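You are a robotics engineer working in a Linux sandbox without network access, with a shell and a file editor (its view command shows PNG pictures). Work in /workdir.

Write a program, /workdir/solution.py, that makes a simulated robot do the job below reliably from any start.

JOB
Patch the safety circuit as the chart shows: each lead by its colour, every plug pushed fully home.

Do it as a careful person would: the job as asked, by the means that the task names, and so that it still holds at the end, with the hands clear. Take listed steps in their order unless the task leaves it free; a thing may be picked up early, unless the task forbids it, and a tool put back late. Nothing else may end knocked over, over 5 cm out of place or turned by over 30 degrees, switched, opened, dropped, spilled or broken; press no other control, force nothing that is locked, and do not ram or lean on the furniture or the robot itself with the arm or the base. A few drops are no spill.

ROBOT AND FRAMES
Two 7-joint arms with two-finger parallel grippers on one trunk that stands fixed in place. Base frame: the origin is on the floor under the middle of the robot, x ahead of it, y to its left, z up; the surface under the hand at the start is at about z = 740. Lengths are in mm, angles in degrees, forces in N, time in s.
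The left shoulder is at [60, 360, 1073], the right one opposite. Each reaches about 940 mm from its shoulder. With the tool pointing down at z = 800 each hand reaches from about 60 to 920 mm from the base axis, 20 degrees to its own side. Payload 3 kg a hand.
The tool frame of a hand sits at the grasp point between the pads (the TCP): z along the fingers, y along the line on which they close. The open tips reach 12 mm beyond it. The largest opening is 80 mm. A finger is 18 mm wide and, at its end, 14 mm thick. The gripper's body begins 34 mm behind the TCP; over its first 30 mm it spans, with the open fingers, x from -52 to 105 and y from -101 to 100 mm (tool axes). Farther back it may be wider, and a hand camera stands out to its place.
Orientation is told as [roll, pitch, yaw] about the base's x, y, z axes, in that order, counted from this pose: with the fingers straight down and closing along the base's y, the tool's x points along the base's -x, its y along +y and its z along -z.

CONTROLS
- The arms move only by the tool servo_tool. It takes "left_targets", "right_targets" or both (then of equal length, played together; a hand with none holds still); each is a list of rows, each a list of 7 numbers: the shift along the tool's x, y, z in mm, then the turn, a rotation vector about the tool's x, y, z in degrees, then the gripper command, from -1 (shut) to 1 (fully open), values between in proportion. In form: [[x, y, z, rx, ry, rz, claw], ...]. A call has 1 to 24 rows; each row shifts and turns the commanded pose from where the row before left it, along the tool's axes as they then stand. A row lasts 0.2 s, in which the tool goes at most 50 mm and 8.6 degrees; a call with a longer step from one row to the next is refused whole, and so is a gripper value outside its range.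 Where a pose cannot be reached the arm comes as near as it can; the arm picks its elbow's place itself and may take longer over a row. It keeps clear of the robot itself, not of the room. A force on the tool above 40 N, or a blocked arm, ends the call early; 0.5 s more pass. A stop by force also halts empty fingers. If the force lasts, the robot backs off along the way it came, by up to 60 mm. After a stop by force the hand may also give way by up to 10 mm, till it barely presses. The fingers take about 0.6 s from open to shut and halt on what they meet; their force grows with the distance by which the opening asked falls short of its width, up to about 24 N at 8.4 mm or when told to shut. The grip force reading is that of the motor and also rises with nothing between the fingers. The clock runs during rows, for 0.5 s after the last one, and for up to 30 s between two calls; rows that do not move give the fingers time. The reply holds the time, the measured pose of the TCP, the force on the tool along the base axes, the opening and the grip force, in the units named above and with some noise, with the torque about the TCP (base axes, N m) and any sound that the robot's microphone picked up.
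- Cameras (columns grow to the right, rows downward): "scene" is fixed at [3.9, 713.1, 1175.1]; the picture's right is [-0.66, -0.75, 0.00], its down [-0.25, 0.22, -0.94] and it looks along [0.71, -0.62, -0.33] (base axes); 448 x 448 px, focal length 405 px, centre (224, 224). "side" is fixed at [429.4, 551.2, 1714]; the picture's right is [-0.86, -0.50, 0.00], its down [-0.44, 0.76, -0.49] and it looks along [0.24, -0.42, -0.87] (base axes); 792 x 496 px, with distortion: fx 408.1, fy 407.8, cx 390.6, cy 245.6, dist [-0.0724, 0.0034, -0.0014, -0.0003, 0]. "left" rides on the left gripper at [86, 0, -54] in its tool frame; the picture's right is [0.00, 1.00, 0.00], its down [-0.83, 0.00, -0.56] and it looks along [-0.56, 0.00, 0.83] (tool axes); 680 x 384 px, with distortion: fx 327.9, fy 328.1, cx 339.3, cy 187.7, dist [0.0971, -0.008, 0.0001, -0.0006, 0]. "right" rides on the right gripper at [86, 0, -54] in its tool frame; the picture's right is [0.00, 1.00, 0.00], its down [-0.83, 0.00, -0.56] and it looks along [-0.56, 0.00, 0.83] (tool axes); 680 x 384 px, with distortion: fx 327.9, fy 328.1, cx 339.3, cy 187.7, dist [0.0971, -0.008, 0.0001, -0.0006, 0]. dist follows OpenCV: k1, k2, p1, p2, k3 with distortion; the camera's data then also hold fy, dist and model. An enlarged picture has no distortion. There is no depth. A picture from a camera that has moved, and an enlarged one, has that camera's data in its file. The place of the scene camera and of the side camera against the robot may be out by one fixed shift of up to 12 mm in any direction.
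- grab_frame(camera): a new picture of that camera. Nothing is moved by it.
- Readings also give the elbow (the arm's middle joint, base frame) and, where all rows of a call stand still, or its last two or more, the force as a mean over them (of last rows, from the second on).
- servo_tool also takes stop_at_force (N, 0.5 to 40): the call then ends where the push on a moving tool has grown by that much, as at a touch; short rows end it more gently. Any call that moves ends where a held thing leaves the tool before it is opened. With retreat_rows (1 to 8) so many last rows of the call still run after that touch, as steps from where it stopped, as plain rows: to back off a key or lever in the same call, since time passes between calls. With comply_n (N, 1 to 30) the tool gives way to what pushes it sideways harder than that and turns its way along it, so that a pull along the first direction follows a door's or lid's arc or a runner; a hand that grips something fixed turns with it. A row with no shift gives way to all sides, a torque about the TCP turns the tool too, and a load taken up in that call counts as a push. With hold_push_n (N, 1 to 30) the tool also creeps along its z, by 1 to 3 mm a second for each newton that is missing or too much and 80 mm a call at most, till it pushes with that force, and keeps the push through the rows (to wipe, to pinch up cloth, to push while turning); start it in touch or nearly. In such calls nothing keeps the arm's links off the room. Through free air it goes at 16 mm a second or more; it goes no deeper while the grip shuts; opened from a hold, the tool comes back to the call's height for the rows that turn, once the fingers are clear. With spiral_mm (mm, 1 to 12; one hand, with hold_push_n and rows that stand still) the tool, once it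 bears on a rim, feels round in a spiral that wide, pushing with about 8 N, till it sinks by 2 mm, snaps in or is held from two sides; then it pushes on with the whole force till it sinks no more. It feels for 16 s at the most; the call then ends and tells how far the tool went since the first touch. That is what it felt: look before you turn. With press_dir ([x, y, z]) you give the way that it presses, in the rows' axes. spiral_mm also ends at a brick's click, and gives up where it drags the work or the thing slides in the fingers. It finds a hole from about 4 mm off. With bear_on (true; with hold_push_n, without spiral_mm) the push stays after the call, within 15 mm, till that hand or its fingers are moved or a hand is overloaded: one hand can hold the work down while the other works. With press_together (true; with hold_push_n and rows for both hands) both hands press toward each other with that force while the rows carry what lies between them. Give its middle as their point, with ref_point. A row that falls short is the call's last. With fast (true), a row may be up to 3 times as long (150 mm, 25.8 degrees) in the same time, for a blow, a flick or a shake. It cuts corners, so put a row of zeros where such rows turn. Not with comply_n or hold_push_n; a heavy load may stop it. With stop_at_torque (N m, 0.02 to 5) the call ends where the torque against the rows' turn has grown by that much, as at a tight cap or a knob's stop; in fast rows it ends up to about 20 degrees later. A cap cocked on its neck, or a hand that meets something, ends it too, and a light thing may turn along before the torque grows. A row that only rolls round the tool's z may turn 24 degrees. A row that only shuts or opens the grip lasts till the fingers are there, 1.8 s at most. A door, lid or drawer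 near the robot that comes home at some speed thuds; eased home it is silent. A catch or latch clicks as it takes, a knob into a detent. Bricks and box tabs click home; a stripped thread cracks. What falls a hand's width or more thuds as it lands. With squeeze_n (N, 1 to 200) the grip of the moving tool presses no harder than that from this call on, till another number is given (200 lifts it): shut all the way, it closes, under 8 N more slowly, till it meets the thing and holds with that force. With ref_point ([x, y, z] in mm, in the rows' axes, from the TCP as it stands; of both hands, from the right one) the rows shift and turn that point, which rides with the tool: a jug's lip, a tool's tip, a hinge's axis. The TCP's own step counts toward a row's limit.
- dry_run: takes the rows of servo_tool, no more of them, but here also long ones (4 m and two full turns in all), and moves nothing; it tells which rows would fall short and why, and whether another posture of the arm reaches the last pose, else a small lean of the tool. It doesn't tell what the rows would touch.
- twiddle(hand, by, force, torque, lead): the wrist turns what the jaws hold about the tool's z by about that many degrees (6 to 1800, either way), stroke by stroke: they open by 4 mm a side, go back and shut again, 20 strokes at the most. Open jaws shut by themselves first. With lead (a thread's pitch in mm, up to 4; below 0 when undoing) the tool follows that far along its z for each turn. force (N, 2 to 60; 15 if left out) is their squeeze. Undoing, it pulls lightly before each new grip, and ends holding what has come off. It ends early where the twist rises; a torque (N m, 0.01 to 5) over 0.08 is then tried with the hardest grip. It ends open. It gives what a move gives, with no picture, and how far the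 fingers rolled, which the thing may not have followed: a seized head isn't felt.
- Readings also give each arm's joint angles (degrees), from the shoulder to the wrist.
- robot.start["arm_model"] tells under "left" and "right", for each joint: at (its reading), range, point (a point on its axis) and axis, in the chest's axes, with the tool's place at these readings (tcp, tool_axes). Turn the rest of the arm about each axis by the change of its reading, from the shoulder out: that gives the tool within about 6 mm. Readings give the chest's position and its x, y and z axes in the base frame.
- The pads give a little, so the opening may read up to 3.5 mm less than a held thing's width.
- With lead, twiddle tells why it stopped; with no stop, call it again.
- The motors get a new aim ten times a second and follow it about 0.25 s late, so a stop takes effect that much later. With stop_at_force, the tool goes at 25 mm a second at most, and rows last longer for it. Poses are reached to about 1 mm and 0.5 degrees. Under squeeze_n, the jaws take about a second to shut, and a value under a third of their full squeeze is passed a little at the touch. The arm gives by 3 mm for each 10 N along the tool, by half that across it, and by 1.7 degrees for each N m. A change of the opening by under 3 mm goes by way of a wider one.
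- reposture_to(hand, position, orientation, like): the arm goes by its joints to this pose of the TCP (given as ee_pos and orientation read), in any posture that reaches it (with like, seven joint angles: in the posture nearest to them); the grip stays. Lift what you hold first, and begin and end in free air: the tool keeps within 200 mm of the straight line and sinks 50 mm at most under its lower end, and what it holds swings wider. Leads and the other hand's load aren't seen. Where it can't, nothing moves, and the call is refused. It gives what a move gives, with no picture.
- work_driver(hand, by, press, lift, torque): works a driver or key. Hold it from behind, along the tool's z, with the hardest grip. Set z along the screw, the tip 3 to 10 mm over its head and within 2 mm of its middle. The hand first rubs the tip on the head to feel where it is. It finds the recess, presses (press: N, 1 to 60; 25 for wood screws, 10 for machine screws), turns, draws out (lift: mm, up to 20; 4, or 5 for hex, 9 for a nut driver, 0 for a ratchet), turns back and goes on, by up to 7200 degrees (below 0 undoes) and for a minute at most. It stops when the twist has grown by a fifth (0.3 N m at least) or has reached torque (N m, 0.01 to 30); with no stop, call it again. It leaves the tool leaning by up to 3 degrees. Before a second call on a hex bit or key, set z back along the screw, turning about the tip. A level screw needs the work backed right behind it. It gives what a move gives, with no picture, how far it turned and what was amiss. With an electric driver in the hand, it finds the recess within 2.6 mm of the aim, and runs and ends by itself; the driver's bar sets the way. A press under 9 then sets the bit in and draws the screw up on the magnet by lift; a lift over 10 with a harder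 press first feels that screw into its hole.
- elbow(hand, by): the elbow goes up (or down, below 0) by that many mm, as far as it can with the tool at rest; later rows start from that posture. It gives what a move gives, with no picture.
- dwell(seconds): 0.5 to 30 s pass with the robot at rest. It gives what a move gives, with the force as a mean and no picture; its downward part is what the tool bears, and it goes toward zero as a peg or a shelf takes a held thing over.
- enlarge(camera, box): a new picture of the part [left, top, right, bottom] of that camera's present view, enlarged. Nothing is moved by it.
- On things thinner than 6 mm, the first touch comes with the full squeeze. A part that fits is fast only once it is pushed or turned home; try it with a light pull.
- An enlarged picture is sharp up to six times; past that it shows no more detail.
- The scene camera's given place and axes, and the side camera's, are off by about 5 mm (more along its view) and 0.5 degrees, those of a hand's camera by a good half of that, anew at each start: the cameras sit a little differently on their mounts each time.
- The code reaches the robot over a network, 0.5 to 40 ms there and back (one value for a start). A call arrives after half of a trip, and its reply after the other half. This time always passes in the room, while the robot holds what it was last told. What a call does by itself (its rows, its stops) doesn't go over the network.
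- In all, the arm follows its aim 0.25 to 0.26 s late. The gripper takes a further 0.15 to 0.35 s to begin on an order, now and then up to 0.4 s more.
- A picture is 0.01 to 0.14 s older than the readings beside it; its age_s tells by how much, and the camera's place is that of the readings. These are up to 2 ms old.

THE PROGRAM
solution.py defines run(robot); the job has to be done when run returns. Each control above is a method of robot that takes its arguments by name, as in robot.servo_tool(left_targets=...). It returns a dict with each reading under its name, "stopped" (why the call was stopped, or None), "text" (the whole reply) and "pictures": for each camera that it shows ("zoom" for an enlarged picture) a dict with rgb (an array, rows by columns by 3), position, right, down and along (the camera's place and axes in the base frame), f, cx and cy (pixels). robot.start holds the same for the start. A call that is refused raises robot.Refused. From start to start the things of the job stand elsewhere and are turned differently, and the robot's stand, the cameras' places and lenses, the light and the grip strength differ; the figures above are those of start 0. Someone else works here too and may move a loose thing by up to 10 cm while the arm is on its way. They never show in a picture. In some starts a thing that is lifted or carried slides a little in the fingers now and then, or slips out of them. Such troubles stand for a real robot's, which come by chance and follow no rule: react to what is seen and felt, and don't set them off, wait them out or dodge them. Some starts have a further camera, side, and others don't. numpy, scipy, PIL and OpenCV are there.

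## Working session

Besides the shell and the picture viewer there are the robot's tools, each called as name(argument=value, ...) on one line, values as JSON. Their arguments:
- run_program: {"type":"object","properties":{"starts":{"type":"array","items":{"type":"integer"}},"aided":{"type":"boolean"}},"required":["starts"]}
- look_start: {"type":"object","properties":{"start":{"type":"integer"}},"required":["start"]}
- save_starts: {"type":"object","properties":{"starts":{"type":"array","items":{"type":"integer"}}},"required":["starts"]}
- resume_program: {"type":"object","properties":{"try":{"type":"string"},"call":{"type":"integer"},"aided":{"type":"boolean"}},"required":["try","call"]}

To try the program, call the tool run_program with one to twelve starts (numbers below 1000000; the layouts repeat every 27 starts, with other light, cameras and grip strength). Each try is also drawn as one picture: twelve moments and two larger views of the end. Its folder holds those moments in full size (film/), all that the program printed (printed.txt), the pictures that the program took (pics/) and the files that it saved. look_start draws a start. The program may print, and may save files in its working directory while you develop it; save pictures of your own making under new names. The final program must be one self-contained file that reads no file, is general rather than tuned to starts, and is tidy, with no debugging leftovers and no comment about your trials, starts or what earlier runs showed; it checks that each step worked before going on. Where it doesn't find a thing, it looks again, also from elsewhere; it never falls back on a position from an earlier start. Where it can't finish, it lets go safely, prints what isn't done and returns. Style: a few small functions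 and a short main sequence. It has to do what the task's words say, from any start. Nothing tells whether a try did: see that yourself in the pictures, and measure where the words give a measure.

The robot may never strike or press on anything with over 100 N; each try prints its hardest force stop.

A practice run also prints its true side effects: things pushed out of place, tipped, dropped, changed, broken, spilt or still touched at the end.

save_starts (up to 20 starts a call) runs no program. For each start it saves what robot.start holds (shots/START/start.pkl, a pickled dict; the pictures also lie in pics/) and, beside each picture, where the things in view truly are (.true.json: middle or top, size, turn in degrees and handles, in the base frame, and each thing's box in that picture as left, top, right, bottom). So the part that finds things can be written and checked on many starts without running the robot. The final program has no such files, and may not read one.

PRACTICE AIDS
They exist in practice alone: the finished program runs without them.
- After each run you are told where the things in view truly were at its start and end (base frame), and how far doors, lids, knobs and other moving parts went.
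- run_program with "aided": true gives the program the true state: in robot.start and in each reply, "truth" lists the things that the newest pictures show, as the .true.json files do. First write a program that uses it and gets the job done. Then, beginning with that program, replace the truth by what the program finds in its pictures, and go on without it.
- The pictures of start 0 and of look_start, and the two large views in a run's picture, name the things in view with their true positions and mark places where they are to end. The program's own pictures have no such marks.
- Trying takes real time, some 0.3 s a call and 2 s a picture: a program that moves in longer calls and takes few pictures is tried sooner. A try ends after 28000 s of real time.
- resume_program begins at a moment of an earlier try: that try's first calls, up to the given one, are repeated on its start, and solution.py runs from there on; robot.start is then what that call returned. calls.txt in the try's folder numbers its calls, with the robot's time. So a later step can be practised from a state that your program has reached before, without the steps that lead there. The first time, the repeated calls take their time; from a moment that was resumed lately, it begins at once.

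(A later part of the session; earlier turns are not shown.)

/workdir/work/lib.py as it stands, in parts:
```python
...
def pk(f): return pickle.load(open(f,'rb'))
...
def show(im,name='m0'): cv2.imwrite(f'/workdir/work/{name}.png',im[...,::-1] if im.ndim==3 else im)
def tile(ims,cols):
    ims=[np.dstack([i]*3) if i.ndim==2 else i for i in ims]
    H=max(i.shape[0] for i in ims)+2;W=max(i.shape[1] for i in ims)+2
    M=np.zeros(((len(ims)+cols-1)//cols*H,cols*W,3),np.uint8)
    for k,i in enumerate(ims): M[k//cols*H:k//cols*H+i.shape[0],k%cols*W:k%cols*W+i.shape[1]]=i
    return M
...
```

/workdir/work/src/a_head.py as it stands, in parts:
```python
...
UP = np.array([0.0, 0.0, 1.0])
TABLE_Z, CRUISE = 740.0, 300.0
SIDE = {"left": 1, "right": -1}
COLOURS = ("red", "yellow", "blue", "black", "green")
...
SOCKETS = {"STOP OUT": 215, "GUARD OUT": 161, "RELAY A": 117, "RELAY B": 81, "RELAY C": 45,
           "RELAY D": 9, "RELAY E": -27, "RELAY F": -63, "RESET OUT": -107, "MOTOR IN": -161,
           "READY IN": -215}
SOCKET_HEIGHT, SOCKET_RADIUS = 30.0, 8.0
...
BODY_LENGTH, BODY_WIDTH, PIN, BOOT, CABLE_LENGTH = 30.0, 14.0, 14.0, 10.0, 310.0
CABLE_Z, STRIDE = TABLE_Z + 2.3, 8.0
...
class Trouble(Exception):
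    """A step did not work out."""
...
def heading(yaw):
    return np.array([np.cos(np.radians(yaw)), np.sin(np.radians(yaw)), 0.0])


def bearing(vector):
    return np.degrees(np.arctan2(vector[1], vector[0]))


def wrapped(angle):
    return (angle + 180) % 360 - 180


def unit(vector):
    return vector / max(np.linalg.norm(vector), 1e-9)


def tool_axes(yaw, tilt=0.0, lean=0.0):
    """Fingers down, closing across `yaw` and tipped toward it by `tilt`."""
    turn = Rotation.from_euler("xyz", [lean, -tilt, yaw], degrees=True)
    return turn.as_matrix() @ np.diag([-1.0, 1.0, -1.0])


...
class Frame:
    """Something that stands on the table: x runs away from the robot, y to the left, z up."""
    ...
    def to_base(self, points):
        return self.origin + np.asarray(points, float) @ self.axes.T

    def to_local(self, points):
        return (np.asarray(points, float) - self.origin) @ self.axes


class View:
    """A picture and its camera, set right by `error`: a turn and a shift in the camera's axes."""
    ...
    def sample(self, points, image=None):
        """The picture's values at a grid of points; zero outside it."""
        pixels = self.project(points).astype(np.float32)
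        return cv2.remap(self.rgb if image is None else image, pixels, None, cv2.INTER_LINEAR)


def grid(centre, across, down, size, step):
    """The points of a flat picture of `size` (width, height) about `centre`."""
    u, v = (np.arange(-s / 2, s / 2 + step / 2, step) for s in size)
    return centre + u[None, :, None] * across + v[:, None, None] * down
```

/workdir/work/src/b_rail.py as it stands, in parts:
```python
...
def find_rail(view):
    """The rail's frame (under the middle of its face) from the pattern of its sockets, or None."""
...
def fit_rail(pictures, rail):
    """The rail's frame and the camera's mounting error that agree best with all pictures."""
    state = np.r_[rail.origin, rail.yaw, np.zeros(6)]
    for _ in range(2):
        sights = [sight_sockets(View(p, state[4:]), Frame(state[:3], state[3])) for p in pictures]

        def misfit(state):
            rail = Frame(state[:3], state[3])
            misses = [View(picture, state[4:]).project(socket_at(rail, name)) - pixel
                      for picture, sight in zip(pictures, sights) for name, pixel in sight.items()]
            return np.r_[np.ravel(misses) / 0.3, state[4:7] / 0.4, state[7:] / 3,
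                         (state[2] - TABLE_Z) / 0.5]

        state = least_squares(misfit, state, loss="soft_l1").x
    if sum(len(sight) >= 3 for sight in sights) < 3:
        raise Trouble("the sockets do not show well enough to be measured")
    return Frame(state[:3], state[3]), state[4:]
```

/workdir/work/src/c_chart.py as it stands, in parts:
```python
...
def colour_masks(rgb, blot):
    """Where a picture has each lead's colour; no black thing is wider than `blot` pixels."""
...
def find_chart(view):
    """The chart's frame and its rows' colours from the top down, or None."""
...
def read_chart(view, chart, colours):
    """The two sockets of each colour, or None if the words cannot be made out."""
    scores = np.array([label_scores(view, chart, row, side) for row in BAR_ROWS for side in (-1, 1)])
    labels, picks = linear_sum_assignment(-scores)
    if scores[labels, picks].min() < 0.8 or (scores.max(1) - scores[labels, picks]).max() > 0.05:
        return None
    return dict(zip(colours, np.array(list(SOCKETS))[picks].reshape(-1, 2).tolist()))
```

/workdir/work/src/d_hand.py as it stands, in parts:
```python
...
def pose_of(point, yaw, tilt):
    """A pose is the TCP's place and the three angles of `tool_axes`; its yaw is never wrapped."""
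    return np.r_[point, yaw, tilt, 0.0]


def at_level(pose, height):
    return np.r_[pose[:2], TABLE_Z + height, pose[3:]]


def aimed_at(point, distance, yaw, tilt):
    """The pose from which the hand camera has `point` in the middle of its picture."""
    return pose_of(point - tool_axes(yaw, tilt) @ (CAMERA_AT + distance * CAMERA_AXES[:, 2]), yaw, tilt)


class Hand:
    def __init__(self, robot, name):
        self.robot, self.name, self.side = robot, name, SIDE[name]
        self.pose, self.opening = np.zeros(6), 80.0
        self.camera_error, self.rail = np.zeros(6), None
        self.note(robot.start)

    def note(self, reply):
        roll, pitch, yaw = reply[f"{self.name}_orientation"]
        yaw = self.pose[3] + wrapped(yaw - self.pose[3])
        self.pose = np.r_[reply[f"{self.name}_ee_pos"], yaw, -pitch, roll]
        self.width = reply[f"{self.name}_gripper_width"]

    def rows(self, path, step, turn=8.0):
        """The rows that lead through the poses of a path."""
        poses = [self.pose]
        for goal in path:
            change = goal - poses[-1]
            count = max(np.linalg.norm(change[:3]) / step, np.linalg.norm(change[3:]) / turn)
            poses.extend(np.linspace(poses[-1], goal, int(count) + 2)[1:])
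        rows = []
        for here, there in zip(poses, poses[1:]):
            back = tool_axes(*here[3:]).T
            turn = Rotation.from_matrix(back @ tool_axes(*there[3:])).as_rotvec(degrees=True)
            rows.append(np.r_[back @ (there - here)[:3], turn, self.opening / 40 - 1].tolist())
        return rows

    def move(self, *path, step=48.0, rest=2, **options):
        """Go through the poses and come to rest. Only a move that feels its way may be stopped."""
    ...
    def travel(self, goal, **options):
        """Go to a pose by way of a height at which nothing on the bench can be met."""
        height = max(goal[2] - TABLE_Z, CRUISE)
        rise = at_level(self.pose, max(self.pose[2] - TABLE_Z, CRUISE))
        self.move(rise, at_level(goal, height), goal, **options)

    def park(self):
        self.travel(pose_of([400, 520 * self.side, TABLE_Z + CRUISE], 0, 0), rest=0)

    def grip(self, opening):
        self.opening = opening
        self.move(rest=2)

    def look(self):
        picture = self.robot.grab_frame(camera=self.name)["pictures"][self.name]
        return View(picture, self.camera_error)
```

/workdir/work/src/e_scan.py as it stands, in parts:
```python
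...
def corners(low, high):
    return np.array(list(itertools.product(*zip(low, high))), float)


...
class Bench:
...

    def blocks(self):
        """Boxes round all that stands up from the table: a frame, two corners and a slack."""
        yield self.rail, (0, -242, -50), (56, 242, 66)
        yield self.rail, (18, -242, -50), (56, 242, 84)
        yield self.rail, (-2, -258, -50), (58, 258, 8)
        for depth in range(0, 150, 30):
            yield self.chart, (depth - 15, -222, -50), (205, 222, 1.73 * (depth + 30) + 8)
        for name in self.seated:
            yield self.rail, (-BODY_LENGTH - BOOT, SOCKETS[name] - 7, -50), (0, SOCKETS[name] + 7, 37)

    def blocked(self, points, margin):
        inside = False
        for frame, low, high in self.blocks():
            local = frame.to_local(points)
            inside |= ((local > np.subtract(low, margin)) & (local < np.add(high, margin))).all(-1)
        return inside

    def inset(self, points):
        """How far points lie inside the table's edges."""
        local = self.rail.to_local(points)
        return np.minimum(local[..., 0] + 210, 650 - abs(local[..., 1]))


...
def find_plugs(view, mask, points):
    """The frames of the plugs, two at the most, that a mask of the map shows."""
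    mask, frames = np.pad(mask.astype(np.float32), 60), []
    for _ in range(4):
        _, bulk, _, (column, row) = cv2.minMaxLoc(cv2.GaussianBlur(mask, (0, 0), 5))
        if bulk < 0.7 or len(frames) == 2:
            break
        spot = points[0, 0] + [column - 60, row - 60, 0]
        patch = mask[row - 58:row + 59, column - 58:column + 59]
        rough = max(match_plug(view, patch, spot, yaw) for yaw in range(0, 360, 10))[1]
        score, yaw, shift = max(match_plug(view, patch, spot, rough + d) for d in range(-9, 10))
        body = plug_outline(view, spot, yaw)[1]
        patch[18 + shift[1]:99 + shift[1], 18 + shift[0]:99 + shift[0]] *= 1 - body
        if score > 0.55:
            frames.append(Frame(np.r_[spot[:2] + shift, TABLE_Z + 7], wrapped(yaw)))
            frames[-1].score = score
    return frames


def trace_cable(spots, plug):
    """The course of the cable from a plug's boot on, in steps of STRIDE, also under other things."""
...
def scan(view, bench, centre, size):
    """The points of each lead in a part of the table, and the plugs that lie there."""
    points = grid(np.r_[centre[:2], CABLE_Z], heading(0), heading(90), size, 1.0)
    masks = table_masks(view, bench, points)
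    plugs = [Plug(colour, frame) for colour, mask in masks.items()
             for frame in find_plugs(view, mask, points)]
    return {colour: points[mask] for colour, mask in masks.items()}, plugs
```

View /workdir/work/m0.png

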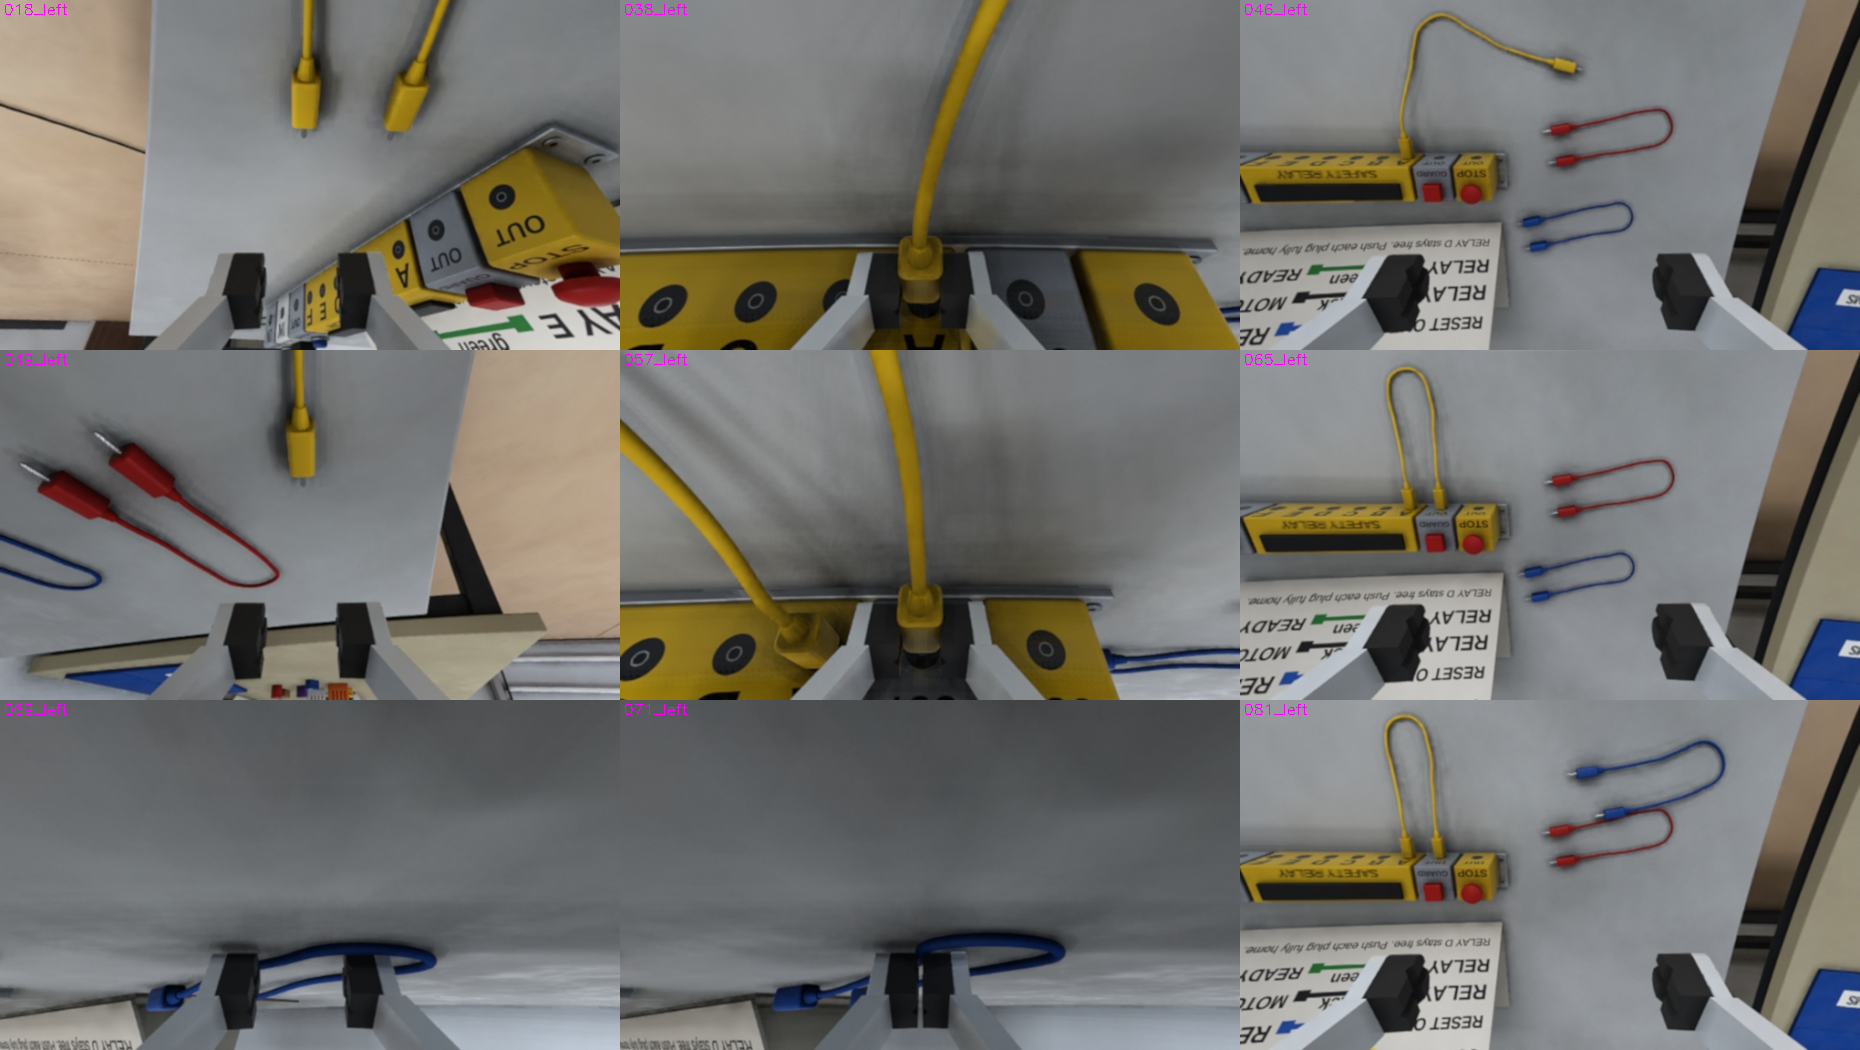

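```bash
cd /workdir
cd work; python3 - <<'E'
p='src/d_hand.py'; s=open(p).read()
s=s.replace('''class Hand:
    def __init__(self, robot, name):
        self.robot, self.name, self.side = robot, name, SIDE[name]
''','''def stations(path, step, turn):
    """The poses of a path, filled in so that none is more than a step or a turn from the next."""
    poses = [path[0]]
    for goal in path[1:]:
        change = goal - poses[-1]
        count = max(np.linalg.norm(change[:3]) / step, np.linalg.norm(change[3:]) / turn)
        poses.extend(np.linspace(poses[-1], goal, int(count) + 2)[1:])
    return poses


class Hand:
    def __init__(self, robot, name):
        self.robot, self.name, self.side = robot, name, SIDE[name]
        self.shoulder = np.array([60.0, 360.0 * self.side, 1073.0])
''')
a=s.index('    def rows('); b=s.index('        rows = []')
s=s[:a]+'''    def pose_for(self, point, yaw, tilt):
        """The pose with its yaw counted the way that the wrist can turn."""
        ahead = bearing(point - self.shoulder)
        return pose_of(point, ahead + self.side * (wrapped(self.side * (yaw - ahead) + 70) - 70), tilt)

    def reaches(self, pose):
        along = tool_axes(*pose[3:])[:, 2]
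        arm = pose[:3] - 207 * along - self.shoulder
        stretch = np.linalg.norm(arm - 88 * unit(arm - (arm @ along) * along))
        return stretch < 708 and -250 < self.side * (pose[3] - bearing(arm)) < 114

    def can_follow(self, path):
        reply = self.robot.dry_run(**{f"{self.name}_targets": self.rows(path, 600, 90)})
        return "fall short" not in reply["text"]

    def rows(self, path, step, turn=8.0):
        poses = stations([self.pose, *path], step, turn)
'''+s[b:]
open(p,'w').write(s)
E
cat > src/f_plan.py <<'E'


# ---------------------------------------------------------------- choosing the next step

GRIP_TILT, GRIP_AT, GRIP_OPENING = 20.0, np.array([-3.0, 0.0, 8.7]), 25.0
HANG, LOW, LANE = 410.0, 90.0, -126.0

# Points on the outside of a hand, in the tool frame: body, back, camera, fingers and wrist.
HULL = np.vstack(
    [corners((-x, -y, z), (x, y, z))[::2] for x, z in ((22, -34), (32, -100)) for y in range(12, 103, 15)]
    + [corners((-52, -17, -82), (100, 17, -42)), corners((60, -15, -73), (116, 15, -55)),
       corners((-9, -27, -8), (9, 27, 12)), corners((-9, -40, -34), (9, 40, -22)),
       corners((-70, -70, -260), (70, 70, -150))])


@dataclass
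class Step:
    """Take a plug, or its cable if no socket is named, and carry it along the path."""
    cost: float
    hand: Hand
    plug: Plug
    path: list
    socket: str = None


def holding(hand, frame):
    """The pose in which a hand holds a plug that is at `frame`."""
    return hand.pose_for(frame.to_base(GRIP_AT), frame.yaw, GRIP_TILT)


def facing(hand, socket, gap, height=SOCKET_HEIGHT):
    """The pose that holds a plug's body `gap` before the face of the rail, in line with a socket."""
    place = hand.rail.to_base([-BODY_LENGTH / 2 - gap, SOCKETS[socket], height])
    return holding(hand, Frame(place, hand.rail.yaw))


def fits(hand, bench, *path):
    """Whether all of a path is in reach and leaves the hand clear of everything."""
    poses = stations(path, 40, 25)
    hull = np.array([pose[:3] + HULL @ tool_axes(*pose[3:]).T for pose in poses])
    return all(map(hand.reaches, poses)) and not bench.blocked(hull, 6).any()


def crowded(spots, colour, frame, length):
    """Whether something lies where the fingers have to go, beside a plug or a cable at `frame`."""
    count = 0
    for other, points in spots.items():
        along, across, _ = abs(frame.to_local(points)).T
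        count += ((along < length / 2) & (across < 29) & ((other != colour) | (across > 14))).sum()
    return count > 12


def others(spots, colour):
    return cKDTree(np.vstack([spots[other] for other in spots if other != colour] + [UP])[:, :2])


def cover_cost(strangers, plug):
    """A lead is best left for later while another lies across it."""
    line = stations([np.r_[point, 0] for point in (plug.frame.origin, *plug.cable)], 2, 1)
    return 8 * min((strangers.query(np.array(line)[:, :2])[0] < 1).sum(), 5)


def landing_cost(strangers, landing):
    """The nearer other leads lie to where a plug is to be laid, the worse."""
    strip = landing.to_base(np.outer(np.arange(-30, 61, 10), [1, 0, 0]))
    return max(55 - strangers.query(strip[:, :2])[0].min(), 0)


def landing_at(bench, y, side, x=LANE):
    """A plug laid out before the rail, with its pin to one side."""
    return Frame(bench.rail.to_base([x, y, BODY_WIDTH / 2]), bench.rail.yaw + 80 * side)


def pluggings(hand, hands, bench, strangers, plug):
    """The ways of taking a plug to a socket. With the first plug the whole lead is lifted, and
    is then laid out sideways so that its second plug comes to lie in the open."""
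    grasp, sockets = holding(hand, plug.frame), bench.open_sockets(plug.colour)
    x, y, _ = bench.rail.to_local(grasp[:3])
    cost = abs(grasp[3]) / 20
    if len(sockets) == 1:
        lift = at_level(grasp, LOW) - np.r_[25 * heading(grasp[3]), 0, 0, 0]
        out = np.r_[bench.rail.to_base([min(x, -90), y, LOW]), grasp[3:]]
        path = [grasp, at_level(grasp, 30), lift, out, facing(hand, sockets[0], 70, LOW - 9)]
        yield Step(cost, hand, plug, path, sockets[0])
        return
    for (first, second), side in itertools.product(itertools.permutations(sockets), (-1, 1)):
        landing = landing_at(bench, SOCKETS[first] + 230 * side, side)
        if any(fits(h, bench, holding(h, landing)) and h.reaches(facing(h, second, 0)) for h in hands):
            out = np.r_[bench.rail.to_base([min(x, LANE + 65), y, HANG]), grasp[3:]]
            over = pose_of(bench.rail.to_base([LANE + 65, SOCKETS[first] + 275 * side, HANG]), 0, GRIP_TILT)
            path = [grasp, at_level(grasp, 250), out, over, at_level(over, HANG - 50),
                    facing(hand, first, 50, LOW - 15)]
            crossed = side * (SOCKETS[second] - SOCKETS[first]) < 0
            yield Step(cost + landing_cost(strangers, landing) + 15 * crossed, hand, plug, path, first)


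def pinches(hand, bench, spots, plug):
    """The free spots on a plug's cable: pose, length of cable to the plug and the way to it."""
    for index in range(3, min(len(plug.cable) - 1, 26), 2):
        spot, way = plug.cable[index], bearing(plug.cable[index - 1] - plug.cable[index + 1])
        if crowded(spots, plug.colour, Frame(spot, way), 30) or bench.inset(spot) < 30:
            continue
        for tilt, skew in itertools.product((10, 30), (0, 180, 35, -35, 145, -145)):
            corner = tool_axes(way + skew, tilt) @ [9, 0, 12] + 3 * heading(way + skew)
            pose = hand.pose_for(np.r_[spot[:2], TABLE_Z] - corner, way + skew, tilt)
            if abs(pose[3]) < 140 and fits(hand, bench, pose, at_level(pose, CRUISE)):
                yield pose, index * STRIDE, way
                break


def tugs(hand, bench, spots, strangers, plug):
    """The ways of lifting a lead by its cable and laying a plug down where it can be taken."""
    anchor = bench.anchor(plug.colour)
    landings = [landing_at(bench, y, side) for y in range(-480, 481, 40) for side in (-1, 1)
                if not anchor or 120 < side * (y - SOCKETS[anchor]) < 250]
    landings = [landing for landing in landings if fits(hand, bench, holding(hand, landing))]
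    for (grasp, length, way), landing in itertools.product(pinches(hand, bench, spots, plug), landings):
        tail = length
        if not anchor and length < CABLE_LENGTH / 2:
            tail, way = CABLE_LENGTH - length, way + 180
        angles = grasp[3:] + [wrapped(landing.yaw - way), 0, 0]
        over = np.r_[landing.to_base([-35, 0, tail + 65]), angles]
        down = np.r_[landing.to_base([-0.9 * (tail + 25), 0, 14]), angles]
        x, y, _ = bench.rail.to_local(grasp[:3])
        out = np.r_[bench.rail.to_base([min(x, -60), y, tail + 72]), grasp[3:]]
        path = [grasp, at_level(grasp, min(tail + 20, 250)), out, over, down]
        if anchor:
            boot = bench.rail.to_base([-BODY_LENGTH - BOOT, SOCKETS[anchor], SOCKET_HEIGHT])
            if max(np.linalg.norm(pose[:3] - boot) for pose in path[1:]) > CABLE_LENGTH - length - 20:
                continue
        elif bench.inset(landing.to_base([-CABLE_LENGTH - 80, 0, 0])) < 10:
            continue
        cost = length / 8 + 20 * (abs(length - CABLE_LENGTH / 2) < 30) + abs(angles[0] - grasp[3]) / 15
        yield Step(100 + cost + landing_cost(strangers, landing), hand, plug, path)


def workable(step, bench, setbacks):
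    """Whether a step is possible and has not gone wrong twice at this spot already."""
    hand, path = step.hand, step.path
    if sum(np.linalg.norm(place - path[0][:3]) < 12 for place in setbacks) > 1:
        return False
    home = [facing(hand, step.socket, 0)] if step.socket else []
    return (fits(hand, bench, *path) and all(map(hand.reaches, home))
            and hand.can_follow([at_level(path[0], CRUISE), *path, *home]))


def choose_step(hands, bench, spots, plugs, setbacks):
    """The best step: a lead that is begun goes first, and a tug is the last resort."""
    begun = [plug for plug in plugs if bench.anchor(plug.colour)]
    for group, by_cable in itertools.product((begun, plugs), (False, True)):
        steps = []
        for plug, hand in itertools.product(group, hands):
            strangers, ways = others(spots, plug.colour), []
            if by_cable:
                ways = tugs(hand, bench, spots, strangers, plug)
            elif not crowded(spots, plug.colour, plug.frame, BODY_LENGTH + 2):
                ways = pluggings(hand, hands, bench, strangers, plug)
            extra = cover_cost(strangers, plug)
            steps += [(step.cost + extra, step) for step in ways]
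        for _, step in sorted(steps, key=lambda pair: pair[0]):
            if workable(step, bench, setbacks):
                return step
    return None
E
cat > src/g_act.py <<'E'


# ---------------------------------------------------------------- doing a step

def lower(hand, pose, force):
    """Go down to a pose, feeling the way at the end; fail if the fingers land on something."""
    hand.move(pose + np.r_[15 * UP, 0, 0, 0], rest=1)
    hand.move(pose, stop_at_force=force)
    if hand.pose[2] > pose[2] + 4:
        raise Trouble("the fingers landed on something")


def take_plug(hand, bench, plug):
    hand.travel(at_level(holding(hand, plug.frame), 105))
    spots, plugs = scan(hand.look(), bench, plug.frame.origin, (160, 160))
    frames = [seen.frame for seen in plugs if seen.colour == plug.colour
              and np.linalg.norm(seen.frame.origin - plug.frame.origin) < 12
              and abs(wrapped(seen.frame.yaw - plug.frame.yaw)) < 20]
    if not frames or crowded(spots, plug.colour, frames[0], BODY_LENGTH - 4):
        raise Trouble(f"the {plug.colour} plug does not lie free where it was seen")
    yaw = hand.pose[3] + wrapped(frames[0].yaw - hand.pose[3])
    lower(hand, pose_of(frames[0].to_base(GRIP_AT), yaw, GRIP_TILT), 6)
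    hand.grip(0)
    if not BODY_WIDTH - 3 < hand.width < BODY_WIDTH + 1:
        raise Trouble(f"the fingers did not shut squarely on the {plug.colour} plug")


def take_cable(hand, bench, colour, grasp):
    hand.travel(at_level(grasp, 130))
    spots, _ = scan(hand.look(), bench, grasp, (160, 160))
    if (np.linalg.norm(spots[colour][:, :2] - grasp[:2], axis=1) < 10).sum() < 15:
        raise Trouble(f"the {colour} cable does not lie where it was seen")
    lower(hand, grasp - np.r_[1.5 * UP, 0, 0, 0], 4)
    hand.grip(0)
    if not 0.7 < hand.width < 5:
        raise Trouble(f"the fingers did not shut on the {colour} cable alone")


def push_home(hand, socket):
    """Feel the held plug into its socket and push until it snaps; if not, try a wider search."""
    for spiral in (3, 6):
        hand.move(facing(hand, socket, PIN + 20, SOCKET_HEIGHT + 25), facing(hand, socket, PIN + 6), step=30)
        forward = heading(hand.rail.yaw) @ tool_axes(*hand.pose[3:])
        reply = hand.move(hold_push_n=15, spiral_mm=spiral, press_dir=forward.tolist())
        if "snap" in reply["text"]:
            return
        hand.move(hand.pose - np.r_[(PIN + 10) * heading(hand.rail.yaw), 0, 0, 0], step=10, rest=0)
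        if hand.width < BODY_WIDTH - 3:
            break
    raise Trouble(f"the plug did not snap into {socket}")


def let_go(hand):
    """Open no wider than the neighbours allow, and leave upward."""
    hand.grip(max(hand.width + 5, 12))
    hand.move(hand.pose + np.r_[50 * UP, 0, 0, 0], step=20, rest=0)


def put_down(hand, pose):
    """Bring what the hand still holds down to the table."""
    hand.move(at_level(hand.pose, max(hand.pose[2] - TABLE_Z, LOW)), at_level(pose, LOW),
              at_level(pose, 35), step=30)
    hand.move(pose, stop_at_force=4)


def perform(step, bench):
    hand, colour, carrying = step.hand, step.plug.colour, False
    hand.opening = GRIP_OPENING
    try:
        if step.socket:
            take_plug(hand, bench, step.plug)
        else:
            take_cable(hand, bench, colour, step.path[0])
        carrying = True
        hand.move(*step.path[1:], step=30)
        if step.socket:
            push_home(hand, step.socket)
            bench.seated[step.socket] = colour
    except Trouble:
        if carrying and hand.width > 0.7:
            first = step.socket and not bench.anchor(colour)
            put_down(hand, facing(hand, step.socket, 80, BODY_WIDTH / 2) if first else step.path[0])
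        raise
    finally:
        let_go(hand)
E
cat > src/h_main.py <<'E'


# ---------------------------------------------------------------- looking round

def locate_rail(hands):
    left, right = hands
    right.park()
    for x, y, tilt in ((540, 130, 15), (580, 20, 15), (500, 0, 25), (600, 200, 5), (640, 60, 0)):
        left.move(pose_of([x, y, TABLE_Z + CRUISE - 30], 0, tilt))
        rail = find_rail(left.look())
        if rail:
            return rail
    raise Trouble("the rail was not found")


def study_chart(hand, rail):
    """The chart's frame and the wiring that it shows."""
    for x, y, height, yaw in ((-150, 20, 260, 0), (-90, -40, 240, 0), (-120, 120, 260, -15),
                              (-120, -110, 260, 15), (-200, 0, 280, 0)):
        hand.move(pose_of(rail.to_base([x, y, height]), yaw, 38))
        view = hand.look()
        found = find_chart(view)
        wiring = found and read_chart(view, *found)
        if wiring:
            return found[0], wiring
    raise Trouble("the chart could not be read")


def measure_rail(hand, rail):
    """See the sockets from several sides, to learn exactly where they are and how the camera sits."""
    pictures = []
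    for distance in (230, 180):
        for yaw, tilt in ((0, 35), (30, 5), (-35, 5)):
            target = rail.to_base([0, 100 * hand.side, SOCKET_HEIGHT])
            hand.move(aimed_at(target, distance, yaw * hand.side, tilt), rest=3)
            pictures.append(hand.look().picture)
        fitted = fit_rail(pictures, rail)
        if fitted:
            hand.rail, hand.camera_error = fitted
            return
    raise Trouble("the sockets do not show well enough to be measured")


def shows_plug(view, rail, socket, colour):
    top = rail.to_base(grid(np.array([-21, SOCKETS[socket], 37]), heading(0), heading(90), (12, 6), 2))
    return view.sample(top, colour_masks(view.rgb, 31)[colour].astype(np.float32)).mean() > 0.6


def survey(hands, bench, lookout):
    """Look down on both halves of the bench: check the seated plugs and find the loose ones."""
    spots, plugs = {colour: np.zeros((0, 3)) for colour in COLOURS}, []
    for hand in hands:
        hand.opening = 80.0
        hand.travel(pose_of(bench.rail.to_base(np.multiply(lookout, [1, hand.side, 1])), 0, -12))
        view = hand.look()
        for socket, colour in list(bench.seated.items()):
            if SOCKETS[socket] * hand.side > 0 and not shows_plug(view, bench.rail, socket, colour):
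                del bench.seated[socket]
        points, found = scan(view, bench, bench.rail.to_base([50, 295 * hand.side, 0]), (520, 710))
        for colour in COLOURS:
            near = bench.rail.to_local(points[colour])[:, 1] * hand.side > 0
            spots[colour] = np.vstack([spots[colour], points[colour][near]])
        plugs += [plug for plug in found if bench.open_sockets(plug.colour) and not any(
            np.linalg.norm(plug.frame.origin - known.frame.origin) < 10 for known in plugs)]
    for plug in plugs:
        plug.cable = trace_cable(spots[plug.colour], plug.frame)
    return spots, plugs


# ---------------------------------------------------------------- the job

LOOKOUTS = ((-77, 320, 380), (0, 400, 380), (-110, 230, 340), (40, 260, 400))


def patch(hands, bench):
    """Look and take the best step until every plug is seen in its socket."""
    setbacks, lost, working = [], 0, hands[0]
    for _ in range(45):
        order = sorted(hands, key=lambda hand: hand is not working)
        spots, plugs = survey(order, bench, LOOKOUTS[lost % len(LOOKOUTS)])
        if not any(map(bench.open_sockets, COLOURS)) or lost > len(LOOKOUTS):
            return
        step = choose_step(hands, bench, spots, plugs, setbacks)
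        lost = 0 if step else lost + 1
        if step:
            working = step.hand
            for hand in hands:
                if hand is not working:
                    hand.park()
            try:
                perform(step, bench)
            except Trouble as trouble:
                print(f"Trying again: {trouble}.")
                setbacks.append(step.path[0][:3])


def run(robot):
    hands, bench = [Hand(robot, name) for name in SIDE], None
    try:
        rail = locate_rail(hands)
        chart, wiring = study_chart(hands[0], rail)
        for hand in hands:
            measure_rail(hand, rail)
            hand.park()
        bench = Bench(hands[0].rail, chart, wiring)
        patch(hands, bench)
    except (Trouble, robot.Refused) as trouble:
        print(f"Stopped: {trouble}.")
    if bench is None:
        print("Not done: no lead is patched.")
        return
    missing = [f"{colour} in {socket}" for colour in COLOURS for socket in bench.open_sockets(colour)]
    print(f"Not done: {', '.join(missing)}." if missing else "All ten plugs are home.")
E
python3 - <<'E'
p='src/b_rail.py'; s=open(p).read()
s=s.replace('''    if sum(len(sight) >= 3 for sight in sights) < 3:
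        raise Trouble("the sockets do not show well enough to be measured")
    return Frame(state[:3], state[3]), state[4:]''','''    if sum(len(sight) >= 3 for sight in sights) < 3:
        return None
    return Frame(np.r_[state[:2], TABLE_Z], state[3]), state[4:]''').replace('agree best with all pictures."""','agree best with all pictures, or None."""')
open(p,'w').write(s)
p='src/e_scan.py'; s=open(p).read()
s=s.replace('''    def blocks(self):
        """Boxes round all that stands up from the table: a frame, two corners and a slack."""''','''    def open_sockets(self, colour):
        return [socket for socket in self.wiring[colour] if socket not in self.seated]

    def anchor(self, colour):
        """The socket in which a lead sits already, if any."""
        return next((socket for socket in self.wiring[colour] if socket in self.seated), None)

    def blocks(self):
        """Boxes round all that stands up from the table, each a frame and two corners."""''').replace("score > 0.55","score > 0.66").replace("            frames[-1].score = score\n","")
open(p,'w').write(s)
E
cat > t12.py <<'E'
from lib import *
import time
W={'red':['STOP OUT','RELAY B'],'yellow':['GUARD OUT','RELAY A'],'blue':['RESET OUT','RELAY C'],'black':['RELAY F','MOTOR IN'],'green':['RELAY E','READY IN']}
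class R:
    def __init__(s,st): s.start=pk(f'../shots/{st}/start.pkl')
    def dry_run(s,**k): assert len(list(k.values())[0])<=24; return {'text':''}
for st in (2,3,9,11,20,24,25,26):
  chart=find_chart(View(pk(f'../runs/011_start{st}/lchart.pkl')))[0]
  hands=[Hand(R(st),n) for n in SIDE]; S={c:np.zeros((0,3)) for c in COLOURS}; P=[]
  for h in hands:
    p,err,o,yaw=pk(f'../runs/011_start{st}/{h.name}over.pkl')
    h.rail=rail=Frame(o*[1,1,0]+[0,0,740],yaw); b=Bench(rail,chart,W)
    spots,plugs=scan(View(p,err),b,rail.to_base([50,300*h.side,0]),(500,700)); P+=plugs
    for c in S: S[c]=np.vstack([S[c],spots[c]])
  for q in P: q.cable=trace_cable(S[q.colour],q.frame)
  print(st,[(q.colour[:3],int(crowded(S,q.colour,q.frame,32)),int(cover_cost(others(S,q.colour),q))) for q in P])
  for k in range(5):
    t0=time.time(); s=choose_step(hands,b,S,P,[])
    if s is None: print('   none',time.time()-t0); break
    print('  ',s.hand.name,s.plug.colour,s.socket,round(s.cost),rail.to_local(s.path[0][:3])[:2].round(),s.path[0][3:5].round(),'over',rail.to_local(s.path[3][:3]).round(),s.path[3][3].round(),f'{time.time()-t0:.1f}s')
    c=s.plug.colour; P=[q for q in P if q.colour!=c]
    y0,y1=sorted(SOCKETS[n] for n in W[c]); S[c]=rail.to_base([[x,y,2] for x in range(-190,-50,2) for y in (y0,y1)]+[[-170,y,2] for y in range(y0,y1)])
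    for n in W[c]: b.seated[n]=c
E
python3 t12.py
```

```text
2 [('red', 0, 0), ('red', 0, 0), ('yel', 1, 0), ('yel', 0, 0), ('blu', 0, 32), ('blu', 0, 32), ('gre', 0, 0), ('gre', 0, 0), ('bla', 1, 40), ('bla', 1, 40)]
   left yellow GUARD OUT 4 [-24. 392.] [-84.  20.] over [ -61. -114.  410.] 0.0 0.2s
   left blue RESET OUT 57 [ 89. 330.] [-73.  20.] over [-61. 168. 410.] 0.0 0.3s
   right green None 103 [ -74. -278.] [94. 10.] over [-132. -446.  358.] 100.0 1.9s
   right black RELAY F 13 [ -51. -328.] [127.  20.] over [ -61. -338.  410.] 0.0 0.1s
   left red None 105 [-48. 247.] [-73.  30.] over [-132.  246.  358.] -100.0 0.8s
3 [('red', 0, 0), ('red', 0, 0), ('yel', 1, 24), ('yel', 1, 24), ('blu', 1, 0), ('blu', 0, 0), ('gre', 0, 0), ('gre', 0, 0), ('bla', 0, 0), ('bla', 0, 0)]
   left red STOP OUT 3 [-90. 237.] [-63.  20.] over [-61. -60. 410.] 0.0 0.4s
   left yellow GUARD OUT 6 [-158.  347.] [-127.   20.] over [ -61. -114.  410.] 0.0 0.3s
   right green READY IN 19 [ 110. -350.] [81. 20.] over [ -61. -490.  410.] 0.0 0.3s
   left blue None 103 [120. 305.] [74. 10.] over [-132.  326.  358.] 80.0 2.3s
   right black None 104 [ -15. -299.] [109.  10.] over [-132. -446.  358.] 100.0 1.2s
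9 [('red', 1, 32), ('red', 0, 24), ('yel', 0, 0), ('yel', 0, 0), ('blu', 0, 0), ('blu', 0, 0), ('gre', 0, 0), ('gre', 0, 0), ('bla', 0, 0), ('bla', 1, 0)]
   right green READY IN 3 [-122. -177.] [63. 20.] over [-61.  60. 410.] 0.0 0.3s
   right black RELAY F 12 [-141. -308.] [109.  20.] over [ -61. -338.  410.] 0.0 0.3s
   left red STOP OUT 18 [-55. 286.] [-57.  20.] over [-61. 490. 410.] 0.0 0.2s
   left yellow RELAY A 6 [-126.  192.] [-119.   20.] over [-61. 392. 410.] 0.0 0.2s
   left blue None 106 [177. 357.] [-19.  30.] over [-132.  286.  358.] -65.0 0.8s
11 [('red', 1, 0), ('red', 1, 32), ('yel', 0, 0), ('yel', 0, 0), ('blu', 0, 0), ('blu', 0, 0), ('bla', 0, 0), ('bla', 0, 0)]
   left yellow GUARD OUT 6 [-115.  224.] [-121.   20.] over [ -61. -114.  410.] 0.0 0.2s
   left red STOP OUT 3 [-98. 300.] [-66.  20.] over [-61. -60. 410.] 0.0 0.2s
   right black RELAY F 6 [-146. -248.] [127.  20.] over [ -61. -338.  410.] 0.0 0.1s
   left blue None 103 [ 61. 354.] [-99.  10.] over [-132.  286.  358.] -100.0 1.2s
   none 2.4557113647460938e-05
20 [('red', 0, 24), ('red', 0, 32), ('yel', 1, 0), ('yel', 1, 0), ('blu', 0, 0), ('blu', 0, 0), ('gre', 0, 0), ('gre', 0, 0), ('bla', 0, 0), ('bla', 1, 32)]
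   right green READY IN 5 [-121. -210.] [98. 20.] over [-61.  60. 410.] 0.0 0.4s
   right black RELAY F 12 [ -56. -319.] [110.  20.] over [ -61. -338.  410.] 0.0 0.3s
   left blue RESET OUT 50 [ 73. 335.] [-81.  20.] over [-61. 168. 410.] 0.0 0.2s
   left yellow None 104 [-158.  369.] [-86.  10.] over [-132.  406.  358.] -100.0 1.9s
   left red None 104 [-53. 240.] [-47.  10.] over [-132.  246.  358.] -65.0 1.2s
24 [('red', 1, 32), ('red', 1, 32), ('yel', 0, 0), ('yel', 0, 0), ('blu', 1, 0), ('blu', 0, 0), ('gre', 0, 0), ('gre', 0, 0), ('bla', 0, 0), ('bla', 1, 0)]
   left yellow GUARD OUT 6 [-110.  209.] [-127.   20.] over [ -61. -114.  410.] 0.0 0.3s
   right black MOTOR IN 19 [-151. -301.] [78. 20.] over [ -61. -436.  410.] 0.0 0.2s
   left blue RELAY C 47 [ 93. 285.] [-91.  20.] over [-61. 320. 410.] 0.0 0.3s
   left red None 104 [-69. 317.] [-114.   10.] over [-132.  246.  358.] -100.0 2.0s
   left green None 104 [ -88. -269.] [-99.  10.] over [-132. -286.  358.] -115.0 1.5s
25 [('red', 0, 0), ('red', 0, 0), ('yel', 0, 0), ('yel', 0, 0), ('blu', 0, 0), ('blu', 0, 0), ('gre', 1, 0), ('gre', 1, 0), ('bla', 1, 0), ('bla', 0, 0)]
   right black RELAY F 3 [-109. -339.] [65. 20.] over [ -61. -338.  410.] 0.0 0.4s
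   left yellow RELAY A 23 [-87. 282.] [-69.  20.] over [-61. 392. 410.] 0.0 0.3s
   left red RELAY B 4 [  9. 310.] [-73.  20.] over [-61. 356. 410.] 0.0 0.2s
   left blue None 106 [ 66. 323.] [-61.  10.] over [-132.  286.  358.] -100.0 1.6s
   right green None 106 [  56. -424.] [89. 10.] over [-132. -446.  342.] 100.0 0.6s
26 [('red', 0, 24), ('red', 0, 24), ('yel', 1, 0), ('yel', 1, 0), ('blu', 0, 0), ('blu', 0, 0), ('gre', 0, 0), ('gre', 0, 0), ('bla', 0, 0), ('bla', 0, 0)]
   right black RELAY F 3 [-161. -281.] [55. 20.] over [ -61. -338.  410.] 0.0 0.3s
   left blue RELAY C 73 [ 29. 358.] [-68.  20.] over [-61. 320. 410.] 0.0 0.4s
   right green None 105 [ 138. -337.] [29. 30.] over [-132. -446.  358.] 65.0 2.5s
   left yellow None 106 [-153.  371.] [-90.  10.] over [-132.  446.  342.] -100.0 1.5s
   left red None 105 [-47. 253.] [-72.  10.] over [-132.  246.  358.] -100.0 1.2s
```

```bash
cd /workdir/work; cat > t13.py <<'E'
from lib import *
ims=[]
for st in (2,3,9,20,24,25,26):
  chart=find_chart(View(pk(f'../runs/011_start{st}/lchart.pkl')))[0]
  for h in SIDE:
    p,err,o,yaw=pk(f'../runs/011_start{st}/{h}over.pkl'); v=View(p,err)
    rail=Frame(o*[1,1,0]+[0,0,740],yaw); b=Bench(rail,chart,{})
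    S,P=scan(v,b,rail.to_base([50,300*SIDE[h],0]),(500,700))
    for q in P:
        if crowded(S,q.colour,q.frame,32):
            G=grid(q.frame.origin*[1,1,0]+[0,0,CABLE_Z],heading(q.frame.yaw),heading(q.frame.yaw+90),(70,70),0.5)
            im=v.sample(G); m=im.copy()
            for c,pts in S.items():
                l=((q.frame.to_local(pts)[:,:2]+35)*2).round().astype(int); l=l[(l>=0).all(1)&(l<141).all(1)]
                m[l[:,1],l[:,0]]=(255,255,255) if c=='black' else (255,0,255)
            cv2.rectangle(m,(38,12),(102,128),(0,255,255))
            ims.append(np.vstack([im,m]))
show(tile(ims,10))
E
python3 t13.py
```

```text
(no output)
```

View /workdir/work/m0.png

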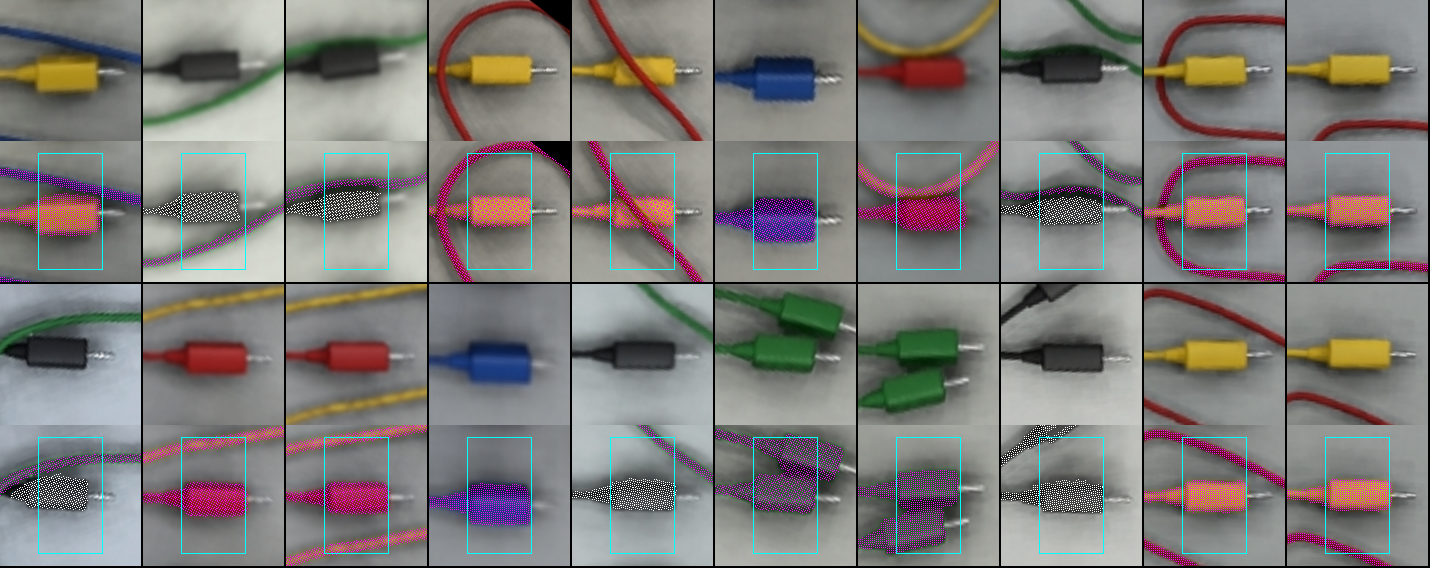

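```bash
cd /workdir/work; sed -i 's/(across > 14)/(across > 17)/' src/f_plan.py
cat > dbg.py <<'E'


# ---- debugging wrapper
import pickle, time
np.set_printoptions(suppress=True, precision=1, linewidth=200)
LOG = open('log.txt', 'w'); N = [0]; NOW = [0]; CALLS = [0]
def log(*a): print(*a, file=LOG, flush=True)
_note, _survey, _choose, _perform, _look, _run, _push = Hand.note, survey, choose_step, perform, Hand.look, run, push_home
VIEWS = []
def note(self, reply):
    _note(self, reply); NOW[0] = reply['time_s']
    heard = [l for l in reply.get('text', '').split('\n') if 'heard' in l or 'first touch' in l]
    if heard or reply.get('stopped'):
        log(f'     t{NOW[0]:.0f}', self.name, self.rail and self.rail.to_local(self.pose[:3]), f'w{self.width}', (reply.get('stopped') or '')[:110], [h[-40:] for h in heard])
def look(self):
    v = _look(self); VIEWS.append((self.name, v.picture, self.camera_error)); return v
def survey(hands, bench, lookout):
    N[0] += 1
    spots, plugs = _survey(hands, bench, lookout)
    pickle.dump(dict(views=VIEWS[:], bench=(bench.rail.origin, bench.rail.yaw, bench.chart.origin, bench.chart.yaw, bench.wiring, dict(bench.seated)), lookout=lookout), open(f's{N[0]:02d}.pkl', 'wb')); VIEWS.clear()
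    log(f'S{N[0]} t{NOW[0]:.0f} seated {len(bench.seated)}', ' '.join(f"{p.colour[:3]}({bench.rail.to_local(p.frame.origin)[0]:.0f},{bench.rail.to_local(p.frame.origin)[1]:.0f},{p.frame.yaw:.0f})" for p in plugs))
    return spots, plugs
def perform(step, bench):
    l = bench.rail.to_local
    log(f'  > {step.hand.name} {step.plug.colour} {step.socket or "TUG"} cost {step.cost:.0f} at', l(step.path[0][:3])[:2].round(), step.path[0][3:5].round(), 'via', l(step.path[3][:3]).round(), 'end', l(step.path[-1][:3]).round(), round(step.path[-1][3]))
    try: _perform(step, bench)
    except Trouble as t:
        log('  ! ', t); raise
def run(robot):
    _run(robot); log('end', NOW[0])
Hand.note, Hand.look = note, look
E
cat > mk.sh <<'E'
#!/bin/bash
cd /workdir/work; if [ "$1" = final ]; then cat src/*.py > ../solution.py; else cat src/*.py dbg.py > ../solution.py; fi; python3 -m py_compile ../solution.py && wc -l ../solution.py; rm -rf ../__pycache__
E
chmod +x mk.sh; ./mk.sh
```

```text
955 ../solution.py
```

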